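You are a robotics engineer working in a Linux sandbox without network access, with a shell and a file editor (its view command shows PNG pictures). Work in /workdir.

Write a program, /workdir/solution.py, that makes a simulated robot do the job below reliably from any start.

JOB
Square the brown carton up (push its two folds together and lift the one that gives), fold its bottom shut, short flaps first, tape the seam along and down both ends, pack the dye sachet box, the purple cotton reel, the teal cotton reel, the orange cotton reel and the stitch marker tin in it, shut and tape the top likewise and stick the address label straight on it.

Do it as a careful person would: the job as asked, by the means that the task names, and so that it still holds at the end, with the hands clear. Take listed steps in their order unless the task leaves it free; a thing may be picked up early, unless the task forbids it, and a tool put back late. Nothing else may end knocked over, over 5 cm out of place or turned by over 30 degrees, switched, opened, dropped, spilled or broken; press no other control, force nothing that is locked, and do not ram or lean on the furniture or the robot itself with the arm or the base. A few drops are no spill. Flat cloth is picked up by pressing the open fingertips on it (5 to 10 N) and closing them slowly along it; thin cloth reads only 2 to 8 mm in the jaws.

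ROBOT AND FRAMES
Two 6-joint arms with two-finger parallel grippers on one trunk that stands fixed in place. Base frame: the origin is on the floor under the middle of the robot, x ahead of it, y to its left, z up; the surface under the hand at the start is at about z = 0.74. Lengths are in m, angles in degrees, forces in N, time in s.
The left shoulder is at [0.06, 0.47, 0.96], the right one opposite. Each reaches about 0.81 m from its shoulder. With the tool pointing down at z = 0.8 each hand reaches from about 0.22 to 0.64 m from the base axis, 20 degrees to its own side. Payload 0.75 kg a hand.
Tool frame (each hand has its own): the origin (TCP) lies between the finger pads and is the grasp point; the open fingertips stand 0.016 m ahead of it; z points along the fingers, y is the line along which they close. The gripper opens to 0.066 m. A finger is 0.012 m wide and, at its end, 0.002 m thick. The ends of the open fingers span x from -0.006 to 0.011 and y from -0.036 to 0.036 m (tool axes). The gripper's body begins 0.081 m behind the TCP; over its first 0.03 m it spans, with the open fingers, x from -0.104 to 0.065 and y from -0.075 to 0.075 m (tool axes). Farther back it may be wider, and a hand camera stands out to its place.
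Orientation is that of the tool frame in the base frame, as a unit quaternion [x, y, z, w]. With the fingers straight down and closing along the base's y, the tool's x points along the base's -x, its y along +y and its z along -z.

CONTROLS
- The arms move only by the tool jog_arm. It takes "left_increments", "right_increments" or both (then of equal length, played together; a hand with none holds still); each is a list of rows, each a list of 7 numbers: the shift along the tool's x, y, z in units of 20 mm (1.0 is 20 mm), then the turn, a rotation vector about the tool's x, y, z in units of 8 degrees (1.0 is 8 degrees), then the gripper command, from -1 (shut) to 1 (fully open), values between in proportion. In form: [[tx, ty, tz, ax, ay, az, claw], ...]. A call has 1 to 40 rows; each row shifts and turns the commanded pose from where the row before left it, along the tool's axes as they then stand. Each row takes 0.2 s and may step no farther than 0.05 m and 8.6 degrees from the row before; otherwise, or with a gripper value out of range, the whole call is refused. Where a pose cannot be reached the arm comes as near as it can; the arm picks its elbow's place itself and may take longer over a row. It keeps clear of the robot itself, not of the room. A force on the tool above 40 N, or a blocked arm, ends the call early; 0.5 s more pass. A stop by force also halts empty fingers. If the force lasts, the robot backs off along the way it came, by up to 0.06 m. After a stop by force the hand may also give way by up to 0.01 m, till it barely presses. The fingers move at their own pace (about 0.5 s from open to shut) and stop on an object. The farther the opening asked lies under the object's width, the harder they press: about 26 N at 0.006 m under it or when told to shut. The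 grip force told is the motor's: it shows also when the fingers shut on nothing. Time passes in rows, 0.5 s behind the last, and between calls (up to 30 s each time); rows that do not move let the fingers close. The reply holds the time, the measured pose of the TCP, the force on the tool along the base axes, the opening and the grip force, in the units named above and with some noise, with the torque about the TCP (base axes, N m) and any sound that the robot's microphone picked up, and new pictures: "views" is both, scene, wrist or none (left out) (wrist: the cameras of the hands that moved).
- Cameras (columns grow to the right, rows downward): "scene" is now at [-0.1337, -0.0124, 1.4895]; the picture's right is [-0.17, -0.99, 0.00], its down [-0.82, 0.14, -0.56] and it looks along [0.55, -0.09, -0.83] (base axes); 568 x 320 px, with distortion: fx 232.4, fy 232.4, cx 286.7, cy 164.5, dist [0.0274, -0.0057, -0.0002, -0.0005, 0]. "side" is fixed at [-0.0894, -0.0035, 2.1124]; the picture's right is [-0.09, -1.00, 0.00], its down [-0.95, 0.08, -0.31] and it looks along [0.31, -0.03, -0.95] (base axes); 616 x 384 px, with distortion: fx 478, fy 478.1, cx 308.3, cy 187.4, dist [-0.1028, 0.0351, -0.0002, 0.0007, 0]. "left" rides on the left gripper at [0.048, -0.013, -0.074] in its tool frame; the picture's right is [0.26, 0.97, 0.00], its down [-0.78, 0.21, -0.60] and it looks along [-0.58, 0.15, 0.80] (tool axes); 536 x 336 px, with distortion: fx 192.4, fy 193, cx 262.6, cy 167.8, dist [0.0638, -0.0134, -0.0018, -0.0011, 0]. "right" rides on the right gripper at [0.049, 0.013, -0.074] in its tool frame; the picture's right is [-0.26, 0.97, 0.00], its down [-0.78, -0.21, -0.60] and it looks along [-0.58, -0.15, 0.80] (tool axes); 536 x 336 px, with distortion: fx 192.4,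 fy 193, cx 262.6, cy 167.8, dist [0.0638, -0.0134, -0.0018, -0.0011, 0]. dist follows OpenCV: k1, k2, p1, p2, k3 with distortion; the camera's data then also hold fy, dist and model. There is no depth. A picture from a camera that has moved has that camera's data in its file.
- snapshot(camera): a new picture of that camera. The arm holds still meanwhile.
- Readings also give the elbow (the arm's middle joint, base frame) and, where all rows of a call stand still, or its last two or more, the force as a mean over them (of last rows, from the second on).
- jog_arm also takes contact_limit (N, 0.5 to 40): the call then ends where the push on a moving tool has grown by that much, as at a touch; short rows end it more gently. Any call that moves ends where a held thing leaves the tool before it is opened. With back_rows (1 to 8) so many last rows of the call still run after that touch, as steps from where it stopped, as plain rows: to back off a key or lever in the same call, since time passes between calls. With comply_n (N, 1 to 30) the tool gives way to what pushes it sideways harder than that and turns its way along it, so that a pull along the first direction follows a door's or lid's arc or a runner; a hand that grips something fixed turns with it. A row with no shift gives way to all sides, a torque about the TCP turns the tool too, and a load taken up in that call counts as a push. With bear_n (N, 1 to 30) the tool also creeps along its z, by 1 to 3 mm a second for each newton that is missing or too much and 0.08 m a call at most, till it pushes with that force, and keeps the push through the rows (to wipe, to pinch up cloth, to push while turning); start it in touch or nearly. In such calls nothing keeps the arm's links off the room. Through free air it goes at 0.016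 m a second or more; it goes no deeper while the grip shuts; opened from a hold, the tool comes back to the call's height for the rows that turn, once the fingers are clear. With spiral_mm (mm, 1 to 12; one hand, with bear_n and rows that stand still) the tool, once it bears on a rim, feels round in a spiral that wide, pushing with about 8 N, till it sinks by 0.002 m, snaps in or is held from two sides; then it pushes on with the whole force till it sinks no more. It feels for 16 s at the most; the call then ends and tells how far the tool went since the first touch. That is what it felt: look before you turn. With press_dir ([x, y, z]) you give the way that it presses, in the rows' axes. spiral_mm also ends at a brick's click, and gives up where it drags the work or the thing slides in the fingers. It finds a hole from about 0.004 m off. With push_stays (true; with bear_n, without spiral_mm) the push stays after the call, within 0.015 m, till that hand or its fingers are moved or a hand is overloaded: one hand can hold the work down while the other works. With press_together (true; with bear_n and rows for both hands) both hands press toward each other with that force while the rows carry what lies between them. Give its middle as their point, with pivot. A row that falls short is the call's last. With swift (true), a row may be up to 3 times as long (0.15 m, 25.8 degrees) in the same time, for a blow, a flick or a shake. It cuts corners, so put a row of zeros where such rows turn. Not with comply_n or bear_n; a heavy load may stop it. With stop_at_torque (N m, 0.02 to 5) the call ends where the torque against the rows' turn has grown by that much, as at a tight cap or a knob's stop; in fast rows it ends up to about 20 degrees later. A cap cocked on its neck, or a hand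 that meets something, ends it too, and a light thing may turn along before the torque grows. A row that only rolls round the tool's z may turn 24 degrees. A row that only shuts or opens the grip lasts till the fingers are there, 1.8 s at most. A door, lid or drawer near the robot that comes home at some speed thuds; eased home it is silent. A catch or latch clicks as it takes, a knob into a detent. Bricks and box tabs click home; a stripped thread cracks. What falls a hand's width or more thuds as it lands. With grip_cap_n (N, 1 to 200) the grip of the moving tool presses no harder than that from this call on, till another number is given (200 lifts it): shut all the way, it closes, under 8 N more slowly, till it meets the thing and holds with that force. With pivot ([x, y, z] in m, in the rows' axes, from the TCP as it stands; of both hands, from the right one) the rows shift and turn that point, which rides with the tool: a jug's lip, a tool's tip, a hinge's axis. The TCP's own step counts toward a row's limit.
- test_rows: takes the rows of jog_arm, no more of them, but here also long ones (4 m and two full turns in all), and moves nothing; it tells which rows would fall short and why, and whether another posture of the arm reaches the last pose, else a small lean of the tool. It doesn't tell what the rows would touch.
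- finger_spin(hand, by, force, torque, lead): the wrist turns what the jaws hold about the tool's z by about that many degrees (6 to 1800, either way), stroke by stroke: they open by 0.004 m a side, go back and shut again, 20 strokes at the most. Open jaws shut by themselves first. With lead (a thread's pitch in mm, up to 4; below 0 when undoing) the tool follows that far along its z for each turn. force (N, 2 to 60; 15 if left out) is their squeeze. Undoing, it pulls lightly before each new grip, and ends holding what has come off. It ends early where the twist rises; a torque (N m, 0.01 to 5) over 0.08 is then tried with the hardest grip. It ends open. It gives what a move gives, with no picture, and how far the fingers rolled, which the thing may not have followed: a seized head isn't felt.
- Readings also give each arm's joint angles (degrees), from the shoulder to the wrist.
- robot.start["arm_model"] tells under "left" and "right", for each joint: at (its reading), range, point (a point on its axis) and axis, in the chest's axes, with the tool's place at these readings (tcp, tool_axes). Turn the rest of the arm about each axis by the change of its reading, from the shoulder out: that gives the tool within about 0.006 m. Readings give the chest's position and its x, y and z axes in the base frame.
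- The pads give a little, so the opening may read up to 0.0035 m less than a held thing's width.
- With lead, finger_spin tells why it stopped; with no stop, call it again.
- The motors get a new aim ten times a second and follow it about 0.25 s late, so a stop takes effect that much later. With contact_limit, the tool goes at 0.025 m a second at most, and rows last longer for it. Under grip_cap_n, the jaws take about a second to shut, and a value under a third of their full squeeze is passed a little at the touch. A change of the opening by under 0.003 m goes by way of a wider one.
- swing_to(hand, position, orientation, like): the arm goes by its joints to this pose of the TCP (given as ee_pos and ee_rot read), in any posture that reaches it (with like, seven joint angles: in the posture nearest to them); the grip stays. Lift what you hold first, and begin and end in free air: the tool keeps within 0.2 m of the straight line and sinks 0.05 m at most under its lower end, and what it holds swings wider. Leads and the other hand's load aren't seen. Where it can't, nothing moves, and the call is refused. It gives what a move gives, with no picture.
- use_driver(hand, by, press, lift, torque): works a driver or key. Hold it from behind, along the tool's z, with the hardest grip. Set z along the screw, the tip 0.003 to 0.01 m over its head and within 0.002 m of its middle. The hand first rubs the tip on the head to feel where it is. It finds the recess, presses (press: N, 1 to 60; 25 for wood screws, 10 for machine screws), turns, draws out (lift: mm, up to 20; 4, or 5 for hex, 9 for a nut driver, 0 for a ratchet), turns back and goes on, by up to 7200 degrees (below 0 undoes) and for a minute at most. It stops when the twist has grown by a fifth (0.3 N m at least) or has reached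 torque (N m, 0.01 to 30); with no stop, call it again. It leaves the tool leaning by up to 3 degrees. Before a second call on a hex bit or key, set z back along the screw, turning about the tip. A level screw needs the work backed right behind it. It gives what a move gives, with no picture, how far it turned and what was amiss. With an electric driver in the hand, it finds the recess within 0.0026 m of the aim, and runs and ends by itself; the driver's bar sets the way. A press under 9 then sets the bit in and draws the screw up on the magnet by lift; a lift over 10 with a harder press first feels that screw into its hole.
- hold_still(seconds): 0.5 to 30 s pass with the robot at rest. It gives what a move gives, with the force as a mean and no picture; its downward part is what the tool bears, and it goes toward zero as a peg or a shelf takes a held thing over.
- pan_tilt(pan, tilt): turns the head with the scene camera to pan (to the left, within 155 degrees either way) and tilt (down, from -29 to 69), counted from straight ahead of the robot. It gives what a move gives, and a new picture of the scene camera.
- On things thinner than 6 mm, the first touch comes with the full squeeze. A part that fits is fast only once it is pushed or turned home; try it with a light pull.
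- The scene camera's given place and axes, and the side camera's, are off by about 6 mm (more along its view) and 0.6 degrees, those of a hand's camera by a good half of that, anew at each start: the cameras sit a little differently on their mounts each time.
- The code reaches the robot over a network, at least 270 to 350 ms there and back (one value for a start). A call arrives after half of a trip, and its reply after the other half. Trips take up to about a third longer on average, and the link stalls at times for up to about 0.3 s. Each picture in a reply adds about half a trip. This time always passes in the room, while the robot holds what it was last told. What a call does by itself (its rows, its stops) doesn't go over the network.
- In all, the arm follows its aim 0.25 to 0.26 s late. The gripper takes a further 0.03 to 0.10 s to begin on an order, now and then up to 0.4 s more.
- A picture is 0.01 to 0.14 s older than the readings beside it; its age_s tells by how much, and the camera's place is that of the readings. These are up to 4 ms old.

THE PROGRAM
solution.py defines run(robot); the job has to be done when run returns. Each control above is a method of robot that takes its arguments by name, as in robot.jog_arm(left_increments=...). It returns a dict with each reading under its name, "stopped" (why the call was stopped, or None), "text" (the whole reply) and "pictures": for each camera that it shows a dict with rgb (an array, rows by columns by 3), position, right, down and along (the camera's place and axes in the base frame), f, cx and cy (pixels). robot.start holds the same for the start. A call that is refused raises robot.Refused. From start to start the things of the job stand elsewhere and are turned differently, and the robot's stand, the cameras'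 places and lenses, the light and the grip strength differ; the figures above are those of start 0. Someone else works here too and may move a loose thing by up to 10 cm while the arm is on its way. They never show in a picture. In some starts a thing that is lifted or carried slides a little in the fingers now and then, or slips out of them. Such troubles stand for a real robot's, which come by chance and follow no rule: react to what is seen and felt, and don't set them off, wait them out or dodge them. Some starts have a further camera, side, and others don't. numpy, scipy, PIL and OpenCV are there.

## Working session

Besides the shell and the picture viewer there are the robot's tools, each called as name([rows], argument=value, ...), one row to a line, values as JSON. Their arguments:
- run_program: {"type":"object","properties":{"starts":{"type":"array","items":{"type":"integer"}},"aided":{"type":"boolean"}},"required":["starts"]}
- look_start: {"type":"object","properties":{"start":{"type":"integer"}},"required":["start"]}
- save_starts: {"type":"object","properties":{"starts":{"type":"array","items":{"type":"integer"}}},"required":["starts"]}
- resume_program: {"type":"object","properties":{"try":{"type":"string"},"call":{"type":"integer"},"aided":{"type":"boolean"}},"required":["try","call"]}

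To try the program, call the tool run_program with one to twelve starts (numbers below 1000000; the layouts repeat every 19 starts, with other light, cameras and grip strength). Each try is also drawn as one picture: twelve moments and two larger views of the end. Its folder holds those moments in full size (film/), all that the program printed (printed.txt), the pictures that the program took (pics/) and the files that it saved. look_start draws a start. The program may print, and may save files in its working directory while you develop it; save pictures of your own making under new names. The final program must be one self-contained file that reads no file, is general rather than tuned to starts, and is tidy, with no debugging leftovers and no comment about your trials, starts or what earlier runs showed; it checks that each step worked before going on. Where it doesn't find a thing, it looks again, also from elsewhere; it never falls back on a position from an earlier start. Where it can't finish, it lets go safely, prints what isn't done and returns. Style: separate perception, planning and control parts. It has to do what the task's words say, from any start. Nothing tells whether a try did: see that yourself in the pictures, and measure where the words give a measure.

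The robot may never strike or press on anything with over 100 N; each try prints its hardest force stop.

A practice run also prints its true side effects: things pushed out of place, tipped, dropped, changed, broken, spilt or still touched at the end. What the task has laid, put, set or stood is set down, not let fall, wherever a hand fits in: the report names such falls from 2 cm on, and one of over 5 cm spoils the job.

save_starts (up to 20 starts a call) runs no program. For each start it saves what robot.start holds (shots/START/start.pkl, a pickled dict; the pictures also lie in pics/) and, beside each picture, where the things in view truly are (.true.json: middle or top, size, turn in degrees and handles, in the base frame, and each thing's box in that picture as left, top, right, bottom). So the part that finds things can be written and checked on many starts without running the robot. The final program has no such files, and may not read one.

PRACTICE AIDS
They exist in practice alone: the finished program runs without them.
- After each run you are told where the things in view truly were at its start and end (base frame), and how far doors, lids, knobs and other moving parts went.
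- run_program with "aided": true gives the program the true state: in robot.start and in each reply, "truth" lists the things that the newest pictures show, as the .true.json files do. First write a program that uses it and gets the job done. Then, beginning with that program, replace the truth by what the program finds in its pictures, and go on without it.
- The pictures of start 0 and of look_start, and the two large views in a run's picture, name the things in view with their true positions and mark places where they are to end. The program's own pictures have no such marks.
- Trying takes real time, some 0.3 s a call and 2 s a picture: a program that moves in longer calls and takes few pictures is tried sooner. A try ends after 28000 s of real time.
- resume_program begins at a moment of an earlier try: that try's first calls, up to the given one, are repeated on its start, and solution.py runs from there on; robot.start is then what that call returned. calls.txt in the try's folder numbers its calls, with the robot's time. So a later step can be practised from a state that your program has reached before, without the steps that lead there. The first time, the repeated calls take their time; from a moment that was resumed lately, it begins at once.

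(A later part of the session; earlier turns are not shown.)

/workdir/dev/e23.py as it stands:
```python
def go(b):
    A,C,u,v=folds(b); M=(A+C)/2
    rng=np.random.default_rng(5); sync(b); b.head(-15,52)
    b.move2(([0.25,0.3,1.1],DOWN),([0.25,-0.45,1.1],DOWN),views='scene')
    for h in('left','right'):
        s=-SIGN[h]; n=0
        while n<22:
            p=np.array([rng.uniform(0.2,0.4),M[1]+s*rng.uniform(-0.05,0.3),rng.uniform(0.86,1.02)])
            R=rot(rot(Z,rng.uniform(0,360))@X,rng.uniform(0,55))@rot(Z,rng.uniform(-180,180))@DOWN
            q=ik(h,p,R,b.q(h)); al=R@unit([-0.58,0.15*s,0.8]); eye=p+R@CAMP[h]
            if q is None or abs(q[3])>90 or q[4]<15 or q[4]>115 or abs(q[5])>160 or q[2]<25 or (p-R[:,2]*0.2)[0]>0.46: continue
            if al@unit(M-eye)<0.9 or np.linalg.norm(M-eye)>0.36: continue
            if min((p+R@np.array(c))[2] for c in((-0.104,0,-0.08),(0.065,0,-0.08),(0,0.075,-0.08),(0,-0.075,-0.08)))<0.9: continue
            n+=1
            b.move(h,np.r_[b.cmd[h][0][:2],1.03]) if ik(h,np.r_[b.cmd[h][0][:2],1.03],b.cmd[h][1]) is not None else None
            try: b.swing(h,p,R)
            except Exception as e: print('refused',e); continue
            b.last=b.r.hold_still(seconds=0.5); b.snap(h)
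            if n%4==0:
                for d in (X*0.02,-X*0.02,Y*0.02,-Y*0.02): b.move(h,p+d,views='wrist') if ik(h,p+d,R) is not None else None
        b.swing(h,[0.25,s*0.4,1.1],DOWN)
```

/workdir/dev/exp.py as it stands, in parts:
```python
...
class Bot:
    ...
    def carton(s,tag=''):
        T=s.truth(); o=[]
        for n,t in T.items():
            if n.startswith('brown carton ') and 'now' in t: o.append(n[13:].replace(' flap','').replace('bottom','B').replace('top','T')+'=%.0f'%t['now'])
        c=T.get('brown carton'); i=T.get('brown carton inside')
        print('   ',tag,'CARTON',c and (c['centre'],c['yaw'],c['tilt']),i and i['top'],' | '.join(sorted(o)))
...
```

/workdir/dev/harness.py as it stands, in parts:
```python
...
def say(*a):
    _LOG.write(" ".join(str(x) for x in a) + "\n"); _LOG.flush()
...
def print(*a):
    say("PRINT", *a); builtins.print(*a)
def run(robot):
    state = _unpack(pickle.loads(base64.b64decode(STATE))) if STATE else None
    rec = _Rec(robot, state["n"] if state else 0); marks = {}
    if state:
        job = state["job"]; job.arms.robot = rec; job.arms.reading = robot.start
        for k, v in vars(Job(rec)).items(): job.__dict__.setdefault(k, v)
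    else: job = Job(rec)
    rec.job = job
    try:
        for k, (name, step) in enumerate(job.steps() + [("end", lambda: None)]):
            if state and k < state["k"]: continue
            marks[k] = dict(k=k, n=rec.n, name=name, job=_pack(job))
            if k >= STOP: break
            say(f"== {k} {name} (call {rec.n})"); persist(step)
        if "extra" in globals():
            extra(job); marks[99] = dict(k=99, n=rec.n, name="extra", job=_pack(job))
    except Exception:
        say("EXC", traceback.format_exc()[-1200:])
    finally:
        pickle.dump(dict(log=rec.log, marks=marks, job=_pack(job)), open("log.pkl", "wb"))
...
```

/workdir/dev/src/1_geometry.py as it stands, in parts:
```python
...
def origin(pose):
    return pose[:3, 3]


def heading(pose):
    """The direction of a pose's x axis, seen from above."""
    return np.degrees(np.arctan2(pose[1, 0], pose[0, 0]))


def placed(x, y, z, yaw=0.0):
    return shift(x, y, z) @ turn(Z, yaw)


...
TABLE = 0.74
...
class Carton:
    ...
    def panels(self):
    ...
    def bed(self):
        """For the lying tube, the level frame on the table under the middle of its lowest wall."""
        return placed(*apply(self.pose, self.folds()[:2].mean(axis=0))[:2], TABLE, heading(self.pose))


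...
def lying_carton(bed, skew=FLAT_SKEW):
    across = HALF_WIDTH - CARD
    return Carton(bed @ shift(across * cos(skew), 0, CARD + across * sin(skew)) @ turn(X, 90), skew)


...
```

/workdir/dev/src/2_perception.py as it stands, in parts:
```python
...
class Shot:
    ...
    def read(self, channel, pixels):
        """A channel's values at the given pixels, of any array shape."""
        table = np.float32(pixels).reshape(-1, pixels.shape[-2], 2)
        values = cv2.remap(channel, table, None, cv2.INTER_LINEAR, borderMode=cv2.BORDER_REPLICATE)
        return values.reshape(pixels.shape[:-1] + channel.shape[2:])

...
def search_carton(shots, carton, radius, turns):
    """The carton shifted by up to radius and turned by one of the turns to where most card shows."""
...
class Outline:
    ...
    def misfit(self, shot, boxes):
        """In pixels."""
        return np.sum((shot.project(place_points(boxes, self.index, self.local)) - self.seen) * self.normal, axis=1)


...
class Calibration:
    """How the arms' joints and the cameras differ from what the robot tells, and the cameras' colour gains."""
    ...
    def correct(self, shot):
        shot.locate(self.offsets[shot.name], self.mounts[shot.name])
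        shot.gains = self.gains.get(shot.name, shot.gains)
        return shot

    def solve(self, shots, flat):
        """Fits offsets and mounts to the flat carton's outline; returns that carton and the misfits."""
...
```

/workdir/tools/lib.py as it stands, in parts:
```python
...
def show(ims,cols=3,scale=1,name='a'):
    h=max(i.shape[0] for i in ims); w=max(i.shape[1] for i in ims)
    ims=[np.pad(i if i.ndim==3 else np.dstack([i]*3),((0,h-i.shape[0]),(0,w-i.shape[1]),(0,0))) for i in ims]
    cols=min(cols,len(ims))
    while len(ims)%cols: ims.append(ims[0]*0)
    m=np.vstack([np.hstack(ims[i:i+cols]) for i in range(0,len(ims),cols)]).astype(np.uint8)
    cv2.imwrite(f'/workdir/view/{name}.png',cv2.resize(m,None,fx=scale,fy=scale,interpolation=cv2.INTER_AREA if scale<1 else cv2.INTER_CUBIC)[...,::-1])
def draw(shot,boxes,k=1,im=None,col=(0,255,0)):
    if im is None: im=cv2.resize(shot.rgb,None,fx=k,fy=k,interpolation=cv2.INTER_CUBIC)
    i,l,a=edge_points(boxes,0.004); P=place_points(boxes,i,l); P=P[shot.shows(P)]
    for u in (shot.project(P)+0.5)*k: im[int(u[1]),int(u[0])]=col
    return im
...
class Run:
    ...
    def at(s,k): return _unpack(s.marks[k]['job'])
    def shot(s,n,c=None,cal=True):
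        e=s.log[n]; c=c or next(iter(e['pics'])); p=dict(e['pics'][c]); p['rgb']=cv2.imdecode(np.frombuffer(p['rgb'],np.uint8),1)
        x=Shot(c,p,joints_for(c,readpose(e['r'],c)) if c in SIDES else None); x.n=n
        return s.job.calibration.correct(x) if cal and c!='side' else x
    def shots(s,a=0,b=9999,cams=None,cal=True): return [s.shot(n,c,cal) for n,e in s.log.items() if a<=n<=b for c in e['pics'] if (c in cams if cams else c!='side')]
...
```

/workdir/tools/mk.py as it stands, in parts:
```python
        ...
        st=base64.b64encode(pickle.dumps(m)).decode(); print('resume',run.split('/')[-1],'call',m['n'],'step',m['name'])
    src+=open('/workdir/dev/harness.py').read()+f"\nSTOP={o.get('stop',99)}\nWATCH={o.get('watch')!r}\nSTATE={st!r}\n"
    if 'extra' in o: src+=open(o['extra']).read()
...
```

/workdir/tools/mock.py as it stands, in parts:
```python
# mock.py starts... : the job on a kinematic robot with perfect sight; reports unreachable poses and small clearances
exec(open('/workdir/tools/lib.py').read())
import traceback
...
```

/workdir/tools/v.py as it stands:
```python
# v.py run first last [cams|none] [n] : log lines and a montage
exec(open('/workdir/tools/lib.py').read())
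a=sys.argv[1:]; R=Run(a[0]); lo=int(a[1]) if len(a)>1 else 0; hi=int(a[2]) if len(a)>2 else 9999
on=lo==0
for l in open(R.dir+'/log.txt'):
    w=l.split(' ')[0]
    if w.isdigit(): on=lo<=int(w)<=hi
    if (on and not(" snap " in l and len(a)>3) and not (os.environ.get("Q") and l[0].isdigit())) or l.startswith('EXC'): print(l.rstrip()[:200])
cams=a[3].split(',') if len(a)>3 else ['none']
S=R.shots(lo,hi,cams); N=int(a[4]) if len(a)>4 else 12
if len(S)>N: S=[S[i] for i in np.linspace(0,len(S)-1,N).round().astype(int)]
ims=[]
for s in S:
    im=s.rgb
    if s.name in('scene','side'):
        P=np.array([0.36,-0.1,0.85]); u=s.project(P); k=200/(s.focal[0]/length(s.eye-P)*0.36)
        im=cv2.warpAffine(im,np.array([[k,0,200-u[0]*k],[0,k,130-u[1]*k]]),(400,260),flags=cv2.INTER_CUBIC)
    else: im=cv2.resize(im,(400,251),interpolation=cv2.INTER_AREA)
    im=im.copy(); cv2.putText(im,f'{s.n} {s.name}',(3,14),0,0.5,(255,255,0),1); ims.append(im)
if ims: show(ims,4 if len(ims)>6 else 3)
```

```bash
cd /workdir; python3 - <<'E'
p='dev/harness.py'; s=open(p).read()
s=s.replace('''    except Exception:
        say("EXC", traceback.format_exc()[-1200:])''','''    except Exception as e:
        say("EXC", type(e).__name__, str(e)[:130], "@", " ".join(f"{x.name}:{x.lineno}" for x in traceback.extract_tb(e.__traceback__)[2:]))''')
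open(p,'w').write(s)
E
python3 tools/v.py 063_start15 30 181 none | grep -v "^  File\|^    [ ~^a-z]*[\^~]" | grep -v " snap \|confirm" | cut -c1-175 | head -120
```

```text
46 t106 pick:1904 jog_ | l [0.448 0.18  0.814] e[ 2 -1  1] r0.1 o0.0559
47 t108 pick:1906 jog_ | l [0.446 0.181 0.767] e[ 0  0 -1] r0.1 o0.0559
48 t110 take:1871 jog_ | l [0.446 0.181 0.766] e[ 0  0 -2] r0.2 o0.0000
49 t112 take:1873 jog_ | l [0.445 0.181 0.765] e[-1  0 -3] r0.2
50 t115 take:1874 jog_ | l [0.447 0.18  0.88 ] e[ 1 -1  2] r0.5
PRINT Beginning anew: the fingers did not close on the dye sachet box.
   pick dye sachet box 0 4
    dye sachet box (array([0.373 , 0.2789]), -62)
PRINT Beginning anew: the dye sachet box was not where it had been.
== 2 draw the carton into reach (call 52)
53 t118 observe_carton:1854 jog_ | l [0.448 0.179 0.882] e[ 2 -2  4] r0.6 | r [ 0.303 -0.58   1.063] e[3 0 3] r0.4
   carton [ 0.4378 -0.1221  0.7456] -89.9 2.0 [ 0. -0. -0. -0.]
== 3 square the carton (call 57)
59 t128 approach:1767 jog_ | l [0.438 0.089 0.816] e[ 0  1 -1] r0.1 | r [ 0.439 -0.331  0.817] e[1 0 0] r0.1
60 t129 approach:1768 jog_ | l [0.436 0.087 0.762] e[-1  0  1] r0.1 | r [ 0.44  -0.332  0.761] e[2 0 0] r0.2
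61 t136 square:1968 jog_ | l [0.435 0.069 0.76 ] e[-3 -5  3] r0.2 F[11 -4 -9] T0.31 | r [ 0.438 -0.287  0.845] e[0 4 3] r0.3 F[ 2 -5 -4] T0.27
   gap -0.0092
62 t145 square:1970 jog_ | l [0.436 0.039 0.862] e[ -2 -52 102] r35.3 | r [ 0.438 -0.168  0.9  ] e[  0  29 -10] r20.1
63 t149 square:1970 jog_ | l [0.439 0.088 0.767] e[ 2 -3  7] r0.6 | r [ 0.44  -0.197  0.912] e[2 1 2] r0.5
64 t151 square:1971 jog_ | l [0.439 0.107 0.813] e[ 2 -1  3] r0.4 | r [ 0.44  -0.216  0.961] e[ 2 -1  2] r0.6
65 t152 observe_carton:1854 jog_ | l [0.439 0.108 0.813] e[ 1 -1  3] r0.4 | r [ 0.44  -0.216  0.962] e[ 2 -1  2] r0.6
   carton [ 0.4387 -0.0803  0.817 ] -90.3 80.4 [ 0.  0. -0.  0.]
== 4 stand it on its top (call 69)
71 t161 approach:1767 jog_ | l [0.439 0.079 0.874] e[ 0 -1  0] r0.1 | r [ 0.438 -0.238  0.876] e[0 2 1] r0.3
72 t163 approach:1768 jog_ | l [0.441 0.064 0.825] e[ 1 -1  1] r0.5 | r [ 0.439 -0.225  0.825] e[1 1 0] r0.1
73 t166 turn_over:1978 jog_ | l [0.44  0.049 0.846] e[1 0 2] r0.4 F[10  0 -9] T0.25 | r [ 0.44  -0.208  0.845] e[2 2 1] r0.6 F[ 8 -3 -8] T0.25
   gap -0.0024
74 t175 turn_over:1980 jog_ | l [0.34  0.129 0.979] e[20  0 97] r9.9 F[3 5 1] T0.23 | r [ 0.342 -0.13   0.978] e[22 -1 96] r9.7 F[ 4 -4  0] T0.26
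75 t177 turn_over:1980 jog_ | l [0.32  0.129 0.887] e[0 0 6] r1.0 F[-6 12 13] T0.56 | r [ 0.324 -0.131  0.885] e[ 4 -2  4] r1.1 F[ -4 -12   8] T0.18
   gap 0.0018
76 t183 turn_over:1982 jog_ | l [0.321 0.173 0.927] e[ 1 -1  1] r0.3 | r [ 0.322 -0.173  0.927] e[2 1 1] r0.3
77 t184 observe_carton:1854 jog_ | l [0.321 0.174 0.927] e[1 0 1] r0.3 | r [ 0.321 -0.173  0.927] e[1 1 1] r0.3
   carton [ 0.3008 -0.0039  0.8665] -77.7 79.0 [-0. -2. -2.  0.]
== 5 fold the bottom's short flaps (call 81)
83 t193 approach:1767 jog_ | l [0.27  0.178 1.025] e[ 1 -1  0] r0.4 o0.0581 | r [ 0.35  -0.181  1.024] e[2 2 0] r0.4 o0.0581
84 t195 approach:1768 jog_ | l [0.268 0.178 0.975] e[0 0 0] r0.2 o0.0581 | r [ 0.348 -0.182  0.975] e[1 1 0] r0.5 o0.0581
85 t199 fold_short_flaps:2001 jog_ | l [0.287 0.099 0.912] e[ 1 -3  4] r0.8 o0.0583 | r [ 0.333 -0.104  0.912] e[2 3 5] r0.8 o0.0583
86 t202 fold_short_flaps:2002 jog_ | l [0.285 0.103 0.908] e[0 0 1] r0.4 o0.0076 | r [ 0.335 -0.109  0.91 ] e[ 4 -1  2] r0.5 o0.0070
87 t208 fold_short_flaps:2005 jog_ | l [ 0.256 -0.031  0.906] e[-2 -1 -1] r0.8 o0.0076 | r [ 0.441 -0.147  0.909] e[2 1 2] r0.5 o0.0070
88 t212 fold_short_flaps:2006 jog_ | l [0.206 0.003 0.976] e[ 0 -1  2] r0.4 o0.0497 | r [ 0.493 -0.181  0.976] e[2 0 2] r0.3 o0.0502
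89 t213 observe_carton:1854 jog_ | l [0.204 0.003 0.977] e[-2  0  3] r0.5 | r [ 0.493 -0.181  0.976] e[1 1 2] r0.2
   carton [ 0.3436 -0.0893  0.8665] -32.9 86.3 [-2. 98. -0. 98.]
== 6 fold the bottom's long flaps (call 93)
95 t224 approach:1767 jog_ | l [0.422 0.027 1.033] e[3 0 2] r0.3 | r [ 0.271 -0.201  1.037] e[1 1 1] r0.3
96 t226 approach:1768 jog_ | l [0.406 0.009 0.982] e[-1  0  0] r0.2 | r [ 0.284 -0.182  0.986] e[1 2 0] r0.4
97 t232 bend_long_flaps:2013 jog_ | l [ 0.361 -0.063  0.933] e[ 0 -1  2] r0.6 F[-1  2 10] T0.31 | r [ 0.331 -0.112  0.936] e[2 1 0] r0.4 F[ 2  1 10] T0.28
98 t236 bend_long_flaps:2014 jog_ | l [0.404 0.001 1.039] e[ 1 -1  3] r0.8 | r [ 0.288 -0.176  1.042] e[1 1 2] r0.4
99 t237 observe_carton:1854 jog_ | l [0.404 0.001 1.04 ] e[ 1 -1  3] r0.8 | r [ 0.288 -0.176  1.043] e[1 1 2] r0.4
   carton [ 0.3496 -0.09    0.8665] -32.6 86.4 [45. 98. 46. 98.]
== 7 tape the bottom (call 103)
    tape gun (array([ 0.461 , -0.4581]), 10)
106 t254 take_gun:2031 jog_ | r [ 0.409 -0.487  0.783] e[-1 -2  2] r0.4
107 t256 take_gun:2032 jog_ | r [ 0.409 -0.487  0.762] e[ 0 -2  1] r0.5
108 t258 take:1871 jog_ | r [ 0.41  -0.486  0.762] e[ 0 -2  1] r0.4 o0.0219
109 t262 take:1878 jog_ | r [ 0.411 -0.487  0.932] e[ 2 -2  1] r0.6 o0.0216
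112 t274 tape:2049 jog_ | l [ 0.277 -0.044  0.995] e[ 0 -1  1] r0.3
113 t277 tape:2050 jog_ | l [ 0.274 -0.044  0.935] e[-3  0  1] r0.4 F[-2  2 20] T0.11
114 t280 roll:2039 jog_ | r [ 0.51  -0.182  1.08 ] e[2 0 3] r0.4 o0.0216
   >> roller [152  13 -36] believed [148   2 -32] lean -1 []
      gun fit [-0.0033  0.     -0.0013  0.0479 -2.7543 -0.0111] [199, 48] 0.9757085020242915
118 t285 roll:2039 jog_ | r [ 0.492 -0.163  1.118] e[-9 12  5] r1.6 F[ -7  -8 -10] T0.83 o0.0230
    TEXT heard: rip, rip
   >> roller [131  17   0] believed [109   6   6] lean 0 ['rip', 'rip']
120 t295 roll:2039 jog_ | r [ 0.333 -0.068  1.133] e[-1  1  2] r0.3 F[1 0 6] T0.11 o0.0216
    TEXT heard: rip, rip, rip, rip
   >> roller [ 5 10 15] believed [-1  1 17] lean 16 ['rip', 'rip', 'rip', 'rip']
122 t297 tape:2057 jog_ | l [ 0.26  -0.034  0.998] e[ 0 -2  4] r0.4
124 t306 tape:2060 jog_ | l [ 0.38  -0.025  0.934] e[-1 -1  1] r0.4 F[ 6 -4 24] T0.34
125 t313 roll:2039 jog_ | r [0.187 0.026 1.119] e[ 0  1 -2] r0.8 F[  2 -13 -10] T0.52 o0.0216
    TEXT heard: rip, rip, rip
   >> roller [-137    3    7] believed [-142   -1   10] lean 25 ['rip', 'rip', 'rip']
127 t320 roll:2039 jog_ | r [0.135 0.067 1.014] e[13  0  2] r1.2 F[-4  3  0] T1.01 o0.0232
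    TEXT heard: rip
   >> roller [-122   11  -52] believed [-115    4  -36] lean 51 ['rip']
129 t323 roll:2039 jog_ | r [0.178 0.037 1.052] e[12 -1  7] r1.9 F[-10  19  -2] T0.98 o0.0238
    TEXT heard: snap
   >> roller [-126   10  -52] believed [-110    6  -38] lean 32 ['snap']
131 t327 roll:2039 jog_ | r [0.157 0.048 1.146] e[ 3  2 -2] r0.4 o0.0230
   >> roller [-159   18   38] believed [-148    3   49] lean 28 []
134 t334 tape:2066 jog_ | l [0.398 0.002 0.987] e[1 0 4] r0.7
136 t346 set_down:1884 jog_ | r [ 0.412 -0.486  0.778] e[ 3 -1  5] r0.8 o0.0219
137 t347 set_down:1886 jog_ | r [ 0.41  -0.486  0.763] e[ 0 -1  2] r0.5 o0.0219
138 t349 set_down:1887 jog_ | r [ 0.411 -0.486  0.763] e[ 1 -2  2] r0.3
139 t351 put_back:1894 jog_ | r [ 0.337 -0.497  0.842] e[2 0 2] r0.3
140 t352 observe_carton:1854 jog_ | l [0.398 0.002 0.994] e[ 2  0 10] r1.4 | r [ 0.337 -0.497  0.842] e[2 0 2] r0.4
   carton [ 0.3499 -0.0905  0.8665] -32.4 86.6 [90. 90. 90. 90.]
== 8 turn the carton upright (call 144)
146 t366 approach:1767 jog_ | l [ 0.217 -0.005  0.918] e[2 0 2] r0.2 | r [ 0.486 -0.174  0.916] e[2 2 0] r0.4
147 t368 approach:1768 jog_ | l [ 0.23  -0.014  0.867] e[2 0 1] r0.3 | r [ 0.474 -0.166  0.865] e[ 3  1 -1] r0.3
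148 t369 approach:1769 jog_ | r [ 0.474 -0.168  0.872] e[3 0 5] r0.9
149 t370 approach:1769 jog_ | r [ 0.469 -0.167  0.861] e[-3  1 -5] r0.5
150 t371 approach:1769 jog_ | r [ 0.473 -0.168  0.871] e[1 0 4] r0.4
151 t374 turn_over:1978 jog_ | l [ 0.24  -0.023  0.889] e[ 0 -2  3] r1.0 F[-5  0 -7] T0.53 | r [ 0.459 -0.157  0.892] e[0 3 6] r0.6 F[10  0 -6] T0.46
   gap -0.0021
152 t383 turn_over:1980 jog_ | l [0.337 0.126 0.981] e[ 17  -3 150] r138.1 F[1 5 1] T0.33 | r [ 0.343 -0.133  0.98 ] e[ 23  -4 149] r137.5 F[ 2 -6  0] T0.09
153 t392 turn_over:1980 jog_ | l [0.325 0.132 0.844] e[ 5  3 14] r0.8 F[2 8 3] T0.13 | r [ 0.316 -0.131  0.845] e[-4 -2 15] r1.5 F[ 1 -7  4] T0.43
154 t393 turn_over:1980 jog_ | l [0.325 0.13  0.835] e[5 1 4] r0.9 F[1 7 7] T0.23 | r [ 0.316 -0.134  0.83 ] e[-4 -4 -1] r1.4 F[ -1 -10   4] T0.27
   gap 0.0054
155 t398 turn_over:1982 jog_ | l [0.32  0.174 0.876] e[0 0 1] r0.3 | r [ 0.318 -0.175  0.877] e[-2 -1  2] r0.8
156 t399 observe_carton:1854 jog_ | l [0.32  0.175 0.877] e[0 1 1] r0.4 | r [ 0.318 -0.175  0.878] e[-2 -1  2] r0.9
   carton [ 0.3237 -0.0162  0.792 ] -95.3 92.3 [-1. -1. -3.  2.]
== 9 open the top wide (call 164)
166 t417 approach:1767 jog_ | l [ 0.26  -0.007  0.977] e[-1 -3  3] r0.7 o0.0000 | r [ 0.388 -0.025  0.974] e[1 4 1] r0.3 o0.0000
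167 t419 approach:1768 jog_ | l [ 0.261 -0.005  0.927] e[ 1 -1  6] r0.8 o0.0000 | r [ 0.389 -0.025  0.928] e[2 4 6] r0.6 o0.0000
168 t420 approach:1769 jog_ | l [ 0.263 -0.003  0.923] e[2 1 1] r0.5 o0.0000 | r [ 0.387 -0.026  0.929] e[0 3 7] r1.2 o0.0000
169 t421 approach:1769 jog_ | l [ 0.262 -0.003  0.921] e[ 1  1 -1] r0.3 o0.0000 | r [ 0.386 -0.029  0.917] e[ 0  0 -5] r0.6 o0.0000
170 t423 approach:1769 jog_ | r [ 0.385 -0.029  0.921] e[-2  0 -1] r0.5 o0.0000
171 t428 bend_long_flaps:2013 jog_ | l [0.19  0.005 0.865] e[ 0  3 -7] r1.2 F[3 0 8] T0.17 o0.0000 | r [ 0.453 -0.033  0.866] e[-5  2 -6] r0.7 F[-11  -6   5] T0.24 o0.0000
172 t431 bend_long_flaps:2014 jog_ | l [ 0.204 -0.     0.964] e[-2 -1 -4] r0.8 o0.0000 | r [ 0.442 -0.037  0.962] e[ 1 -4 -6] r0.9 o0.0000
173 t432 observe_carton:1854 jog_ | l [0.204 0.    0.965] e[-2 -1 -2] r1.0 | r [ 0.442 -0.037  0.962] e[ 2 -4 -6] r1.0
EXC Traceback (most recent call last):
    say(f"== {k} {name} (call {rec.n})"); persist(step)
    return step()
    self.bend_long_flaps(spreading_goals, long_flap_spread(), -37)
    self.observe_carton()
    raise Failure("the carton is not to be seen as it should be")
<run_path>.Failure: the carton is not to be seen as it should be
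```

```bash
cd /workdir; for s in 15 10 0 3; do echo "## $s"; grep -v "^[0-9]" runs/063_start$s/log.txt | grep -v "^  File\|^    [ ~^a-z]*[\^~]" | sed 's/array//g' | head -$([ $s = 15 ] && echo 16 || echo 34) | cut -c1-150; done; cat > /tmp/t.py <<'E'
exec(open('/workdir/tools/lib.py').read())
ims=[]
for r,k in (('063_start15',3),('063_start10',3)):
    R=Run(r); S=R.shots(43,70,['left'])[:k]
    for s in S:
        im=s.rgb.copy(); cv2.putText(im,f'{r} {s.n}',(3,14),0,0.5,(255,255,0),1); ims.append(im)
show(ims,3,0.9)
E
python3 /tmp/t.py
```

```text
## 15
== 0 look round (call 0)
      confirm 0.00012792557057711876 2545 1.0
    leaflet (([ 0.639 , -0.1211]), -1)
    address label (([0.559 , 0.2289]), 0)
    tape gun (([ 0.464 , -0.4571]), 11)
    purple cotton reel (([0.356 , 0.3039]), 0)
    teal cotton reel (([0.332 , 0.2289]), 0)
    orange cotton reel (([0.472 , 0.3059]), 0)
    dye sachet box (([0.445 , 0.1829]), 10)
    stitch marker tin (([0.375 , 0.4019]), 0)
   stations (([ 0.4383, -0.0471]), -90) (([ 0.4383, -0.0471]), -90) (([0.32, 0.  ]), -90) (([ 0.345, -0.095]), -33) (([ 0.355, -0.105]), -33)
== 1 clear the work place (call 43)
   pick dye sachet box 0 4
    dye sachet box (([0.446 , 0.1809]), 10)
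PRINT Beginning anew: the fingers did not close on the dye sachet box.
   pick dye sachet box 0 4
## 10
== 0 look round (call 0)
      confirm 0.4014905886193015 1313 0.9805825242718447
    leaflet (([ 0.59  , -0.2719]), 1)
    address label (([0.512 , 0.0811]), 0)
    tape gun (([ 0.418 , -0.6049]), 11)
    purple cotton reel (([0.314 , 0.0181]), 0)
    teal cotton reel (([0.298 , 0.1271]), 0)
    orange cotton reel None
    dye sachet box (([0.335 , 0.1421]), 0)
    stitch marker tin None
    orange cotton reel (([0.406, 0.199]), 0)
    stitch marker tin (([0.33 , 0.117]), 0)
   stations (([ 0.391 , -0.1939]), -90) (([ 0.355, -0.17 ]), -90) (([0.31, 0.  ]), -90) (([ 0.345, -0.095]), -33) (([ 0.355, -0.105]), -33)
== 1 clear the work place (call 47)
   pick purple cotton reel 0 4
    purple cotton reel None
    purple cotton reel None
    purple cotton reel None
    purple cotton reel (([0.341, 0.006]), 0)
PRINT Beginning anew: the purple cotton reel was not where it had been.
   pick purple cotton reel 0 3.9
    purple cotton reel None
    purple cotton reel None
    purple cotton reel None
    purple cotton reel (([0.341, 0.005]), 0)
PRINT Beginning anew: the purple cotton reel was not where it had been.
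   pick purple cotton reel 0 3.8
    purple cotton reel None
    purple cotton reel None
    purple cotton reel (([0.316, 0.037]), 0)
PRINT Beginning anew: the purple cotton reel was not where it had been.
   pick purple cotton reel 0 4
    purple cotton reel None
    purple cotton reel None
## 0
== 0 look round (call 0)
      confirm 0.0012708072310721318 2421 1.0
    leaflet (([ 0.551 , -0.2505]), -1)
    address label (([0.479 , 0.1565]), -3)
    tape gun (([ 0.498 , -0.5855]), 11)
    purple cotton reel (([0.329 , 0.1135]), 0)
    teal cotton reel (([0.29  , 0.1985]), 0)
    orange cotton reel (([0.389 , 0.0335]), 0)
    dye sachet box (([0.374 , 0.2765]), -32)
    stitch marker tin (([0.533 , 0.0475]), 0)
   stations (([ 0.4222, -0.1385]), -93) (([ 0.385, -0.15 ]), -90) (([0.31, 0.  ]), -90) (([ 0.335, -0.095]), -36) (([ 0.355, -0.105]), -33)
== 1 clear the work place (call 43)
   pick purple cotton reel 0 4
    purple cotton reel (([0.33  , 0.1145]), 0)
   pick orange cotton reel 0 3.7
    orange cotton reel (([0.39  , 0.0335]), 0)
   pick stitch marker tin 21 1.2
    stitch marker tin (([0.533 , 0.0465]), 0)
    TEXT stopped in row 7 (left hand): the held thing left the tool; the commanded pose is now the measured one
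EXC Traceback (most recent call last):
    say(f"== {k} {name} (call {rec.n})"); persist(step)
    return step()
    self.pick(name, tilt)
    self.take("left", name, ITEMS[name][1], ITEM_LOAD, 0.06)
    arms.move(CAREFUL, **{side: shift(z=lift) @ grasp})
    self._play(straight_rows({side: self.goal(side) for side in paths}, paths, pace))
    self._recover()
    raise Stopped(reason)
<run_path>.Stopped: stopped in row 7 (left hand): the held thing left the tool; the commanded pose is now the measured one

## 3
== 0 look round (call 0)
      confirm 0.002333024257470164 2463 0.9987834549878345
    leaflet (([ 0.55  , -0.3198]), -1)
    address label (([0.47  , 0.0302]), 0)
    tape gun (([ 0.374 , -0.6558]), 11)
    purple cotton reel (([0.314 , 0.1912]), 0)
    teal cotton reel (([0.243 , 0.0312]), 0)
    orange cotton reel (([ 0.369 , -0.0448]), 0)
    dye sachet box (([0.344 , 0.1062]), -35)
    stitch marker tin (([ 0.443 , -0.0958]), 0)
   stations (([ 0.3492, -0.2448]), -90) (([ 0.325, -0.19 ]), -90) (([0.31, 0.  ]), -90) (([ 0.335, -0.095]), -36) (([ 0.355, -0.105]), -33)
== 1 clear the work place (call 43)
   pick dye sachet box 0 4
    dye sachet box (([0.344 , 0.1062]), -35)
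   pick teal cotton reel 0 4
    teal cotton reel (([0.243 , 0.0312]), 0)
   pick orange cotton reel -12 2.2
    orange cotton reel (([ 0.369 , -0.0468]), 0)
PRINT Beginning anew: the fingers did not close on the orange cotton reel.
   pick orange cotton reel -12 2.1
    orange cotton reel (([ 0.334 , -0.1158]), 0)
PRINT Beginning anew: the orange cotton reel was not where it had been.
   pick orange cotton reel -24 2.4
    orange cotton reel (([ 0.335 , -0.1168]), 0)
   pick stitch marker tin 35 0.5
    stitch marker tin (([ 0.44  , -0.0988]), 0)
== 2 draw the carton into reach (call 100)
      confirm 0.0010292447473026689 366 0.997275204359673
   carton [ 0.3484 -0.319   0.7461] -90.2 2.3 [ 0.  0.  0. -0.]
    TEXT stopped in row 6 (right hand): the force on the tool passed its limit at 40 N (the readings are from after the stop); the commanded pose is n
EXC Traceback (most recent call last):
    say(f"== {k} {name} (call {rec.n})"); persist(step)
    return step()
    self.drag(bed @ shift(HALF_WIDTH, 0, 2 * CARD), self.stations.bed @ inverse(bed))
```

View /workdir/view/a.png

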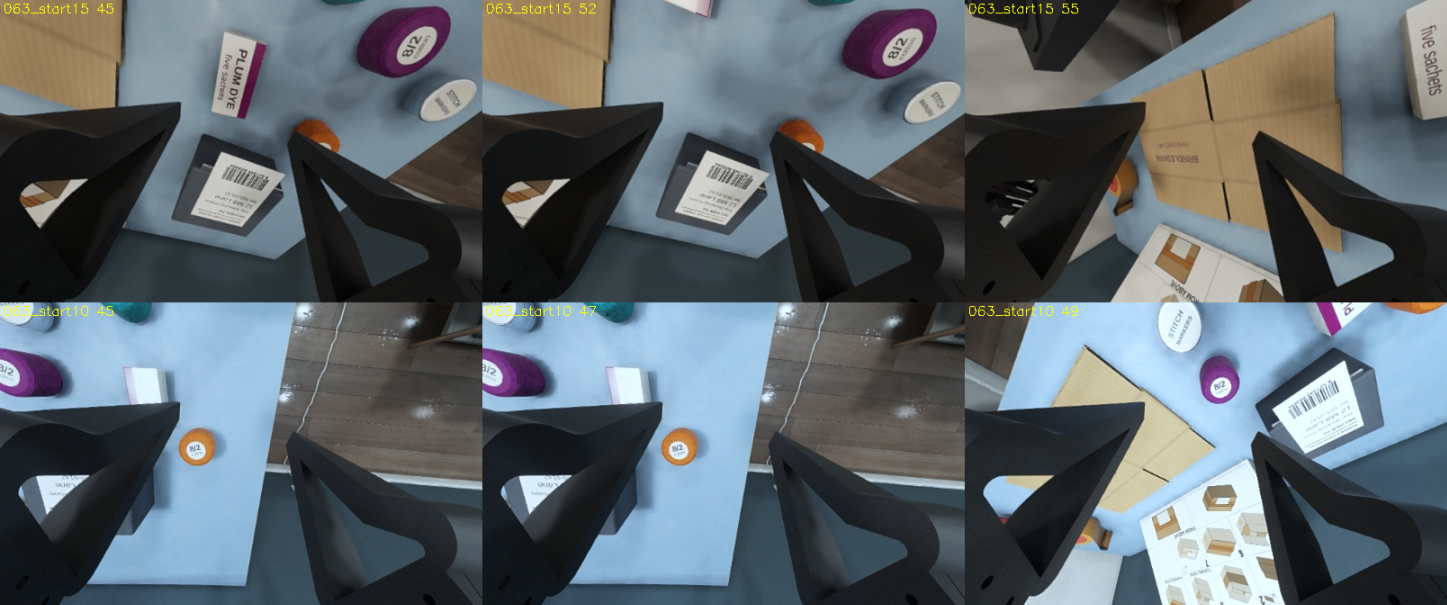

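```bash
cd /workdir; cat > /tmp/t.py <<'E'
exec(open('/workdir/tools/lib.py').read())
R=Run('063_start10'); J=R.at(1); print(J.calibration.offsets,J.calibration.mounts)
S=R.shots(0,43,['left'],cal=False)[:9]; ims=[]
C=Calibration(gains=J.calibration.gains)
for s in S:
    im=draw(C.correct(s),J.carton.panels(),col=(255,0,0)); ims.append(draw(J.calibration.correct(s),J.carton.panels(),im=im))
show(ims,3,0.9)
for r in ('063_start0','063_start3','063_start15'):
    J=Run(r).at(1); print({k:v.round(1) for k,v in J.calibration.offsets.items() if k!='scene'},{k:(v*[1e3,1e3,1e3,1,1,1]).round(1) for k,v in J.calibration.mounts.items()})
E
python3 /tmp/t.py | sed 's/array//g'
```

```text
{'left': ([2.2163, 3.0169, 2.3093, 3.0987, 1.7105, 0.5913]), 'right': ([-0.23  ,  0.2404, -0.5367,  0.6988,  1.6732, -0.9242]), 'scene': ([0., 0., 0., 0., 0., 0.])} {'left': ([ 0.0022, -0.0009,  0.0008,  0.1832,  0.2013,  0.1018]), 'right': ([-0.0003, -0.0026,  0.0014, -0.2385,  0.1912,  0.1189]), 'scene': ([ 0.0037,  0.0024, -0.0021, -0.2375,  0.643 ,  0.0465])}
{'left': ([ 0.6,  0.3, -0. , -1.5, -0.7,  3.7]), 'right': ([-0.8, -0. , -0. ,  2.2,  1. , -0.4])} {'left': ([ 1.8, -1. ,  5.9, -0.3,  0.2,  0. ]), 'right': ([-2.9,  1.1, -0.3,  0.1, -0. , -0. ]), 'scene': ([-1.7,  0.5, -1.7,  0. , -0.2,  0.1])}
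{'left': ([-0. ,  0.1, -0.2,  0.2, -1.9, -3. ]), 'right': ([-0. , -0.1, -0.1,  0.1, -1.8,  1.6])} {'left': ([ 0.3,  2.4,  1.3, -0.3, -0. ,  0.1]), 'right': ([ 0.1, -2.6,  0.9,  0.4, -0.2, -0.1]), 'scene': ([ 3.5,  0.6,  1.5, -0. ,  0.3,  0.2])}
{'left': ([-0. ,  0. ,  0.1,  0.6,  0.6,  1.1]), 'right': ([ 0.7,  0.5, -0.2, -1.9,  1.3, -1.9])} {'left': ([-0.6, -1. ,  0.1, -0. , -0.1, -0.1]), 'right': ([ 1.1,  2.2,  7.9, -0.3,  0.1,  0. ]), 'scene': ([ 0.5,  2.1,  3.3, -0.4,  0.1,  0.1])}
```

View /workdir/view/a.png

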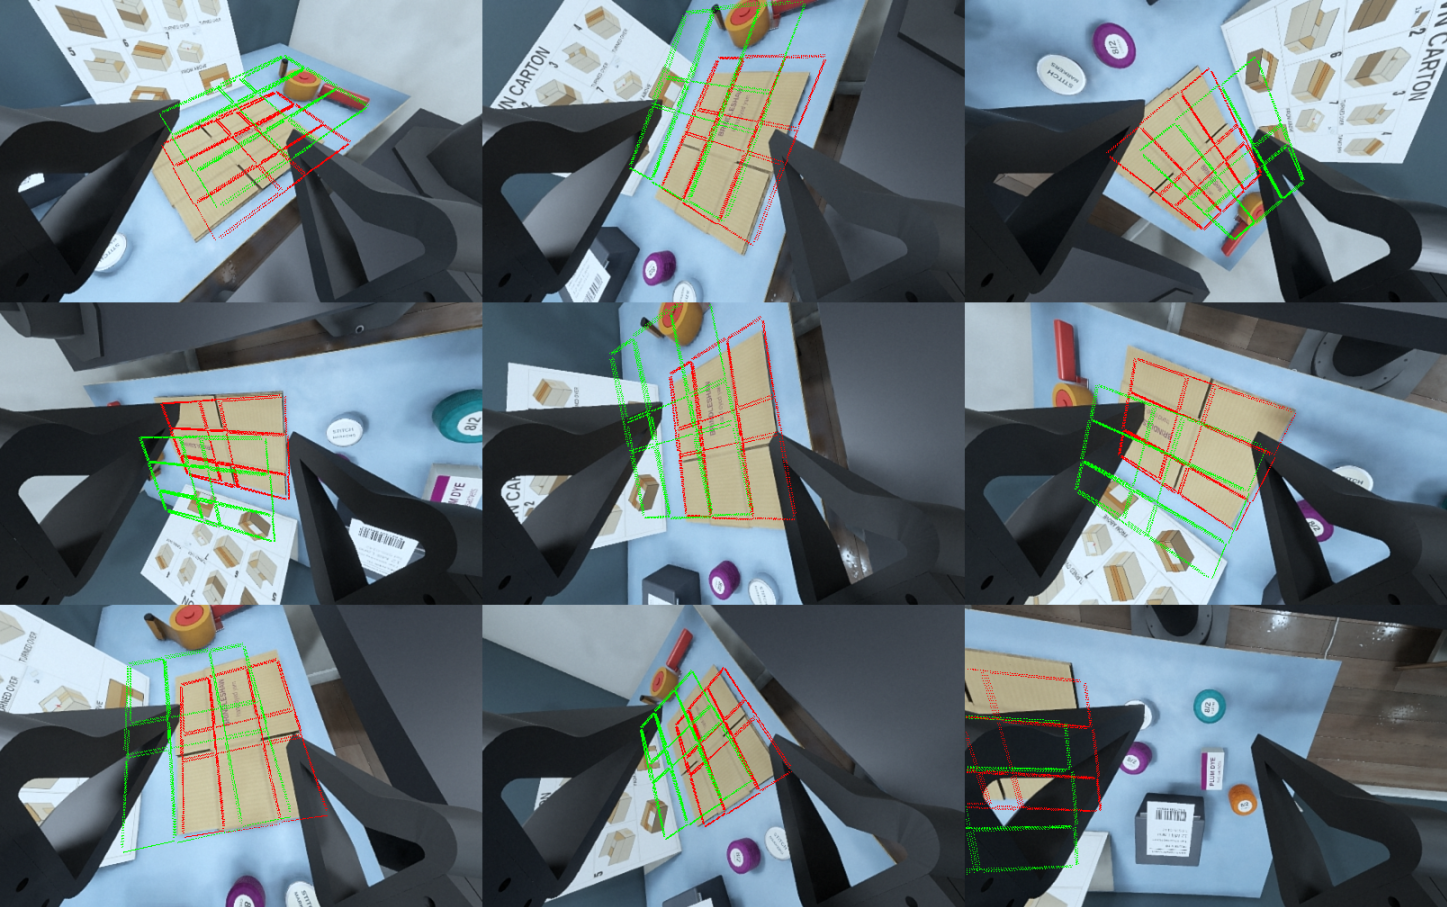

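```bash
cd /workdir; cat > /tmp/t.py <<'E'
exec(open('/workdir/tools/lib.py').read())
R=Run('063_start10'); J=R.at(1); print(J.calibration.gains)
S=R.shots(0,43,cal=False); C=Calibration(gains=J.calibration.gains)
flat=search_carton([C.correct(S[0])], lying_carton(placed(0.35, -0.1, TABLE, -90)), 0.25, range(-40, 41, 4)); print(origin(flat.bed()),heading(flat.bed()))
to=trace_outline
def trace_outline(shot,boxes,reach):
    o=to(shot,boxes,reach); m=o.misfit(shot,boxes) if len(o.seen) else np.zeros(1)
    if shot.name=='left': print('%d/%.0f'%(len(o.seen),np.median(np.abs(m))),end=' ')
    if shot is S[-1]: print(C.offsets['left'].round(1))
    return o
C.solve(S,flat)
ims=[]
for s in S[1:4]: ims+=[s.rgb,np.uint8(127+127*s.card),np.uint8(np.clip(s.warmth*600+100,0,255))]
show(ims,3,0.7)
E
python3 /tmp/t.py | sed 's/array//g'
```

```text
{'scene': ([0.0057, 0.0059, 0.0059]), 'left': ([0.0049, 0.0048, 0.0049]), 'right': ([0.0047, 0.0048, 0.0048])}
[ 0.4  -0.18  0.74] -90.0
7/36 0/0 22/39 14/35 0/0 19/12 1/2 1/5 1/17 [0. 0. 0. 0. 0. 0.]
35/7 16/12 30/6 24/8 7/16 26/3 3/9 1/21 0/0 [ 1.2  3.5  1.3  1.4  1.7 -4.7]
29/2 15/4 26/1 18/6 13/8 12/1 0/0 3/10 0/0 [2.4 4.7 0.8 2.2 1.1 1.3]
25/2 13/2 20/1 7/2 9/3 9/2 0/0 1/0 0/0 [2.5 3.6 2.1 2.3 0.9 1.7]
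19/1 13/2 18/1 6/0 4/1 8/1 0/0 0/0 0/0 [2.3 3.2 2.3 3.  1.4 0.8]
```

View /workdir/view/a.png

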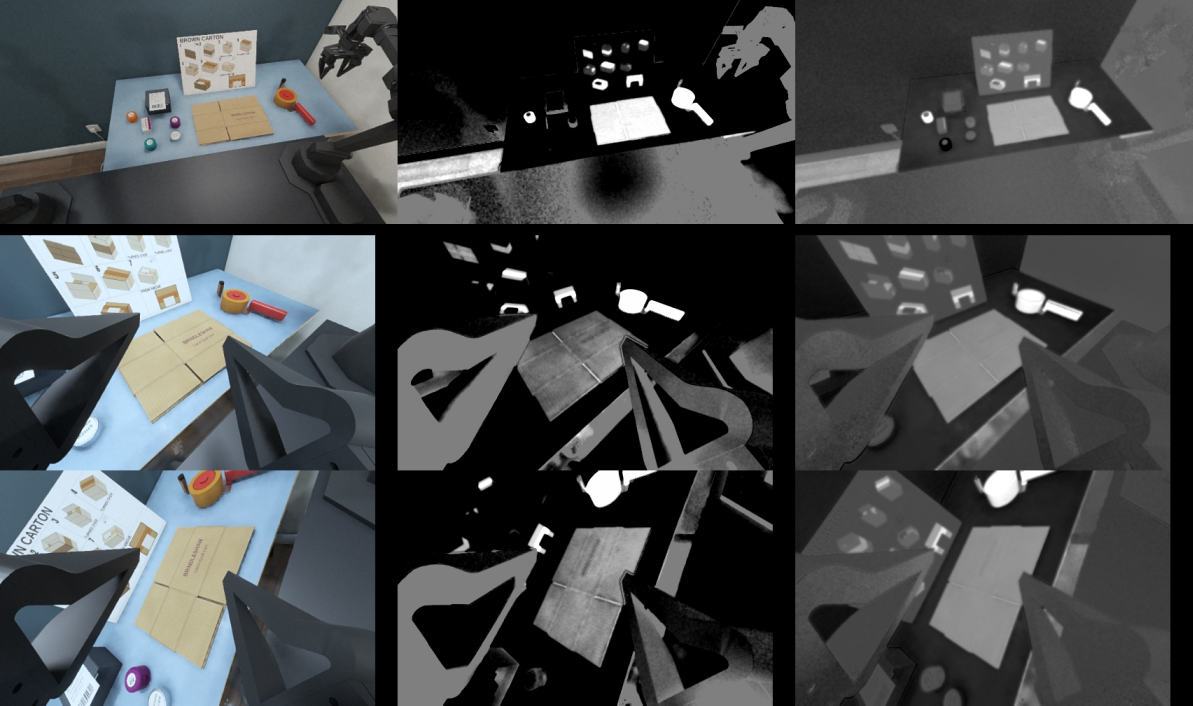

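save_starts(starts=[19,20,21,22,23,24,25,26,27,28,29,30,31,32,33,34,35,36,37,38])

```text
shots/19: start.pkl, pics/000_scene.true.json, pics/000_right.true.json, pics/000_left.true.json, pics/000_side.true.json
shots/20: start.pkl, pics/000_scene.true.json, pics/000_right.true.json, pics/000_left.true.json, pics/000_side.true.json
shots/21: start.pkl, pics/000_scene.true.json, pics/000_right.true.json, pics/000_left.true.json, pics/000_side.true.json
shots/22: start.pkl, pics/000_scene.true.json, pics/000_right.true.json, pics/000_left.true.json, pics/000_side.true.json
shots/23: start.pkl, pics/000_scene.true.json, pics/000_right.true.json, pics/000_left.true.json, pics/000_side.true.json
shots/24: start.pkl, pics/000_scene.true.json, pics/000_right.true.json, pics/000_left.true.json, pics/000_side.true.json
shots/25: start.pkl, pics/000_scene.true.json, pics/000_right.true.json, pics/000_left.true.json, pics/000_side.true.json
shots/26: start.pkl, pics/000_scene.true.json, pics/000_right.true.json, pics/000_left.true.json, pics/000_side.true.json
shots/27: start.pkl, pics/000_scene.true.json, pics/000_right.true.json, pics/000_left.true.json, pics/000_side.true.json
shots/28: start.pkl, pics/000_scene.true.json, pics/000_right.true.json, pics/000_left.true.json, pics/000_side.true.json
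shots/29: start.pkl, pics/000_scene.true.json, pics/000_right.true.json, pics/000_left.true.json, pics/000_side.true.json
shots/30: start.pkl, pics/000_scene.true.json, pics/000_right.true.json, pics/000_left.true.json, pics/000_side.true.json
shots/31: start.pkl, pics/000_scene.true.json, pics/000_right.true.json, pics/000_left.true.json, pics/000_side.true.json
shots/32: start.pkl, pics/000_scene.true.json, pics/000_right.true.json, pics/000_left.true.json, pics/000_side.true.json
shots/33: start.pkl, pics/000_scene.true.json, pics/000_right.true.json, pics/000_left.true.json, pics/000_side.true.json
shots/34: start.pkl, pics/000_scene.true.json, pics/000_right.true.json, pics/000_left.true.json, pics/000_side.true.json
shots/35: start.pkl, pics/000_scene.true.json, pics/000_right.true.json, pics/000_left.true.json, pics/000_side.true.json
shots/36: start.pkl, pics/000_scene.true.json, pics/000_right.true.json, pics/000_left.true.json, pics/000_side.true.json
shots/37: start.pkl, pics/000_scene.true.json, pics/000_right.true.json, pics/000_left.true.json, pics/000_side.true.json
shots/38: start.pkl, pics/000_scene.true.json, pics/000_right.true.json, pics/000_left.true.json, pics/000_side.true.json
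```

save_starts(starts=[39,40,41,42,43,44,45,46,47,48,49,50,51,52,53,54,55,56,57,58])

```text
shots/39: start.pkl, pics/000_scene.true.json, pics/000_right.true.json, pics/000_left.true.json, pics/000_side.true.json
shots/40: start.pkl, pics/000_scene.true.json, pics/000_right.true.json, pics/000_left.true.json, pics/000_side.true.json
shots/41: start.pkl, pics/000_scene.true.json, pics/000_right.true.json, pics/000_left.true.json, pics/000_side.true.json
shots/42: start.pkl, pics/000_scene.true.json, pics/000_right.true.json, pics/000_left.true.json, pics/000_side.true.json
shots/43: start.pkl, pics/000_scene.true.json, pics/000_right.true.json, pics/000_left.true.json, pics/000_side.true.json
shots/44: start.pkl, pics/000_scene.true.json, pics/000_right.true.json, pics/000_left.true.json, pics/000_side.true.json
shots/45: start.pkl, pics/000_scene.true.json, pics/000_right.true.json, pics/000_left.true.json, pics/000_side.true.json
shots/46: start.pkl, pics/000_scene.true.json, pics/000_right.true.json, pics/000_left.true.json, pics/000_side.true.json
shots/47: start.pkl, pics/000_scene.true.json, pics/000_right.true.json, pics/000_left.true.json, pics/000_side.true.json
shots/48: start.pkl, pics/000_scene.true.json, pics/000_right.true.json, pics/000_left.true.json, pics/000_side.true.json
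shots/49: start.pkl, pics/000_scene.true.json, pics/000_right.true.json, pics/000_left.true.json, pics/000_side.true.json
shots/50: start.pkl, pics/000_scene.true.json, pics/000_right.true.json, pics/000_left.true.json, pics/000_side.true.json
shots/51: start.pkl, pics/000_scene.true.json, pics/000_right.true.json, pics/000_left.true.json, pics/000_side.true.json
shots/52: start.pkl, pics/000_scene.true.json, pics/000_right.true.json, pics/000_left.true.json, pics/000_side.true.json
shots/53: start.pkl, pics/000_scene.true.json, pics/000_right.true.json, pics/000_left.true.json, pics/000_side.true.json
shots/54: start.pkl, pics/000_scene.true.json, pics/000_right.true.json, pics/000_left.true.json, pics/000_side.true.json
shots/55: start.pkl, pics/000_scene.true.json, pics/000_right.true.json, pics/000_left.true.json, pics/000_side.true.json
shots/56: start.pkl, pics/000_scene.true.json, pics/000_right.true.json, pics/000_left.true.json, pics/000_side.true.json
shots/57: start.pkl, pics/000_scene.true.json, pics/000_right.true.json, pics/000_left.true.json, pics/000_side.true.json
shots/58: start.pkl, pics/000_scene.true.json, pics/000_right.true.json, pics/000_left.true.json, pics/000_side.true.json
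```

save_starts(starts=[59,60,61,62,63,64,65,66,67,68,69,70,71,72,73,74,75,76,77,78])

```text
shots/59: start.pkl, pics/000_scene.true.json, pics/000_right.true.json, pics/000_left.true.json, pics/000_side.true.json
shots/60: start.pkl, pics/000_scene.true.json, pics/000_right.true.json, pics/000_left.true.json, pics/000_side.true.json
shots/61: start.pkl, pics/000_scene.true.json, pics/000_right.true.json, pics/000_left.true.json, pics/000_side.true.json
shots/62: start.pkl, pics/000_scene.true.json, pics/000_right.true.json, pics/000_left.true.json, pics/000_side.true.json
shots/63: start.pkl, pics/000_scene.true.json, pics/000_right.true.json, pics/000_left.true.json, pics/000_side.true.json
shots/64: start.pkl, pics/000_scene.true.json, pics/000_right.true.json, pics/000_left.true.json, pics/000_side.true.json
shots/65: start.pkl, pics/000_scene.true.json, pics/000_right.true.json, pics/000_left.true.json, pics/000_side.true.json
shots/66: start.pkl, pics/000_scene.true.json, pics/000_right.true.json, pics/000_left.true.json, pics/000_side.true.json
shots/67: start.pkl, pics/000_scene.true.json, pics/000_right.true.json, pics/000_left.true.json, pics/000_side.true.json
shots/68: start.pkl, pics/000_scene.true.json, pics/000_right.true.json, pics/000_left.true.json, pics/000_side.true.json
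shots/69: start.pkl, pics/000_scene.true.json, pics/000_right.true.json, pics/000_left.true.json, pics/000_side.true.json
shots/70: start.pkl, pics/000_scene.true.json, pics/000_right.true.json, pics/000_left.true.json, pics/000_side.true.json
shots/71: start.pkl, pics/000_scene.true.json, pics/000_right.true.json, pics/000_left.true.json, pics/000_side.true.json
shots/72: start.pkl, pics/000_scene.true.json, pics/000_right.true.json, pics/000_left.true.json, pics/000_side.true.json
shots/73: start.pkl, pics/000_scene.true.json, pics/000_right.true.json, pics/000_left.true.json, pics/000_side.true.json
shots/74: start.pkl, pics/000_scene.true.json, pics/000_right.true.json, pics/000_left.true.json, pics/000_side.true.json
shots/75: start.pkl, pics/000_scene.true.json, pics/000_right.true.json, pics/000_left.true.json, pics/000_side.true.json
shots/76: start.pkl, pics/000_scene.true.json, pics/000_right.true.json, pics/000_left.true.json, pics/000_side.true.json
shots/77: start.pkl, pics/000_scene.true.json, pics/000_right.true.json, pics/000_left.true.json, pics/000_side.true.json
shots/78: start.pkl, pics/000_scene.true.json, pics/000_right.true.json, pics/000_left.true.json, pics/000_side.true.json
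```

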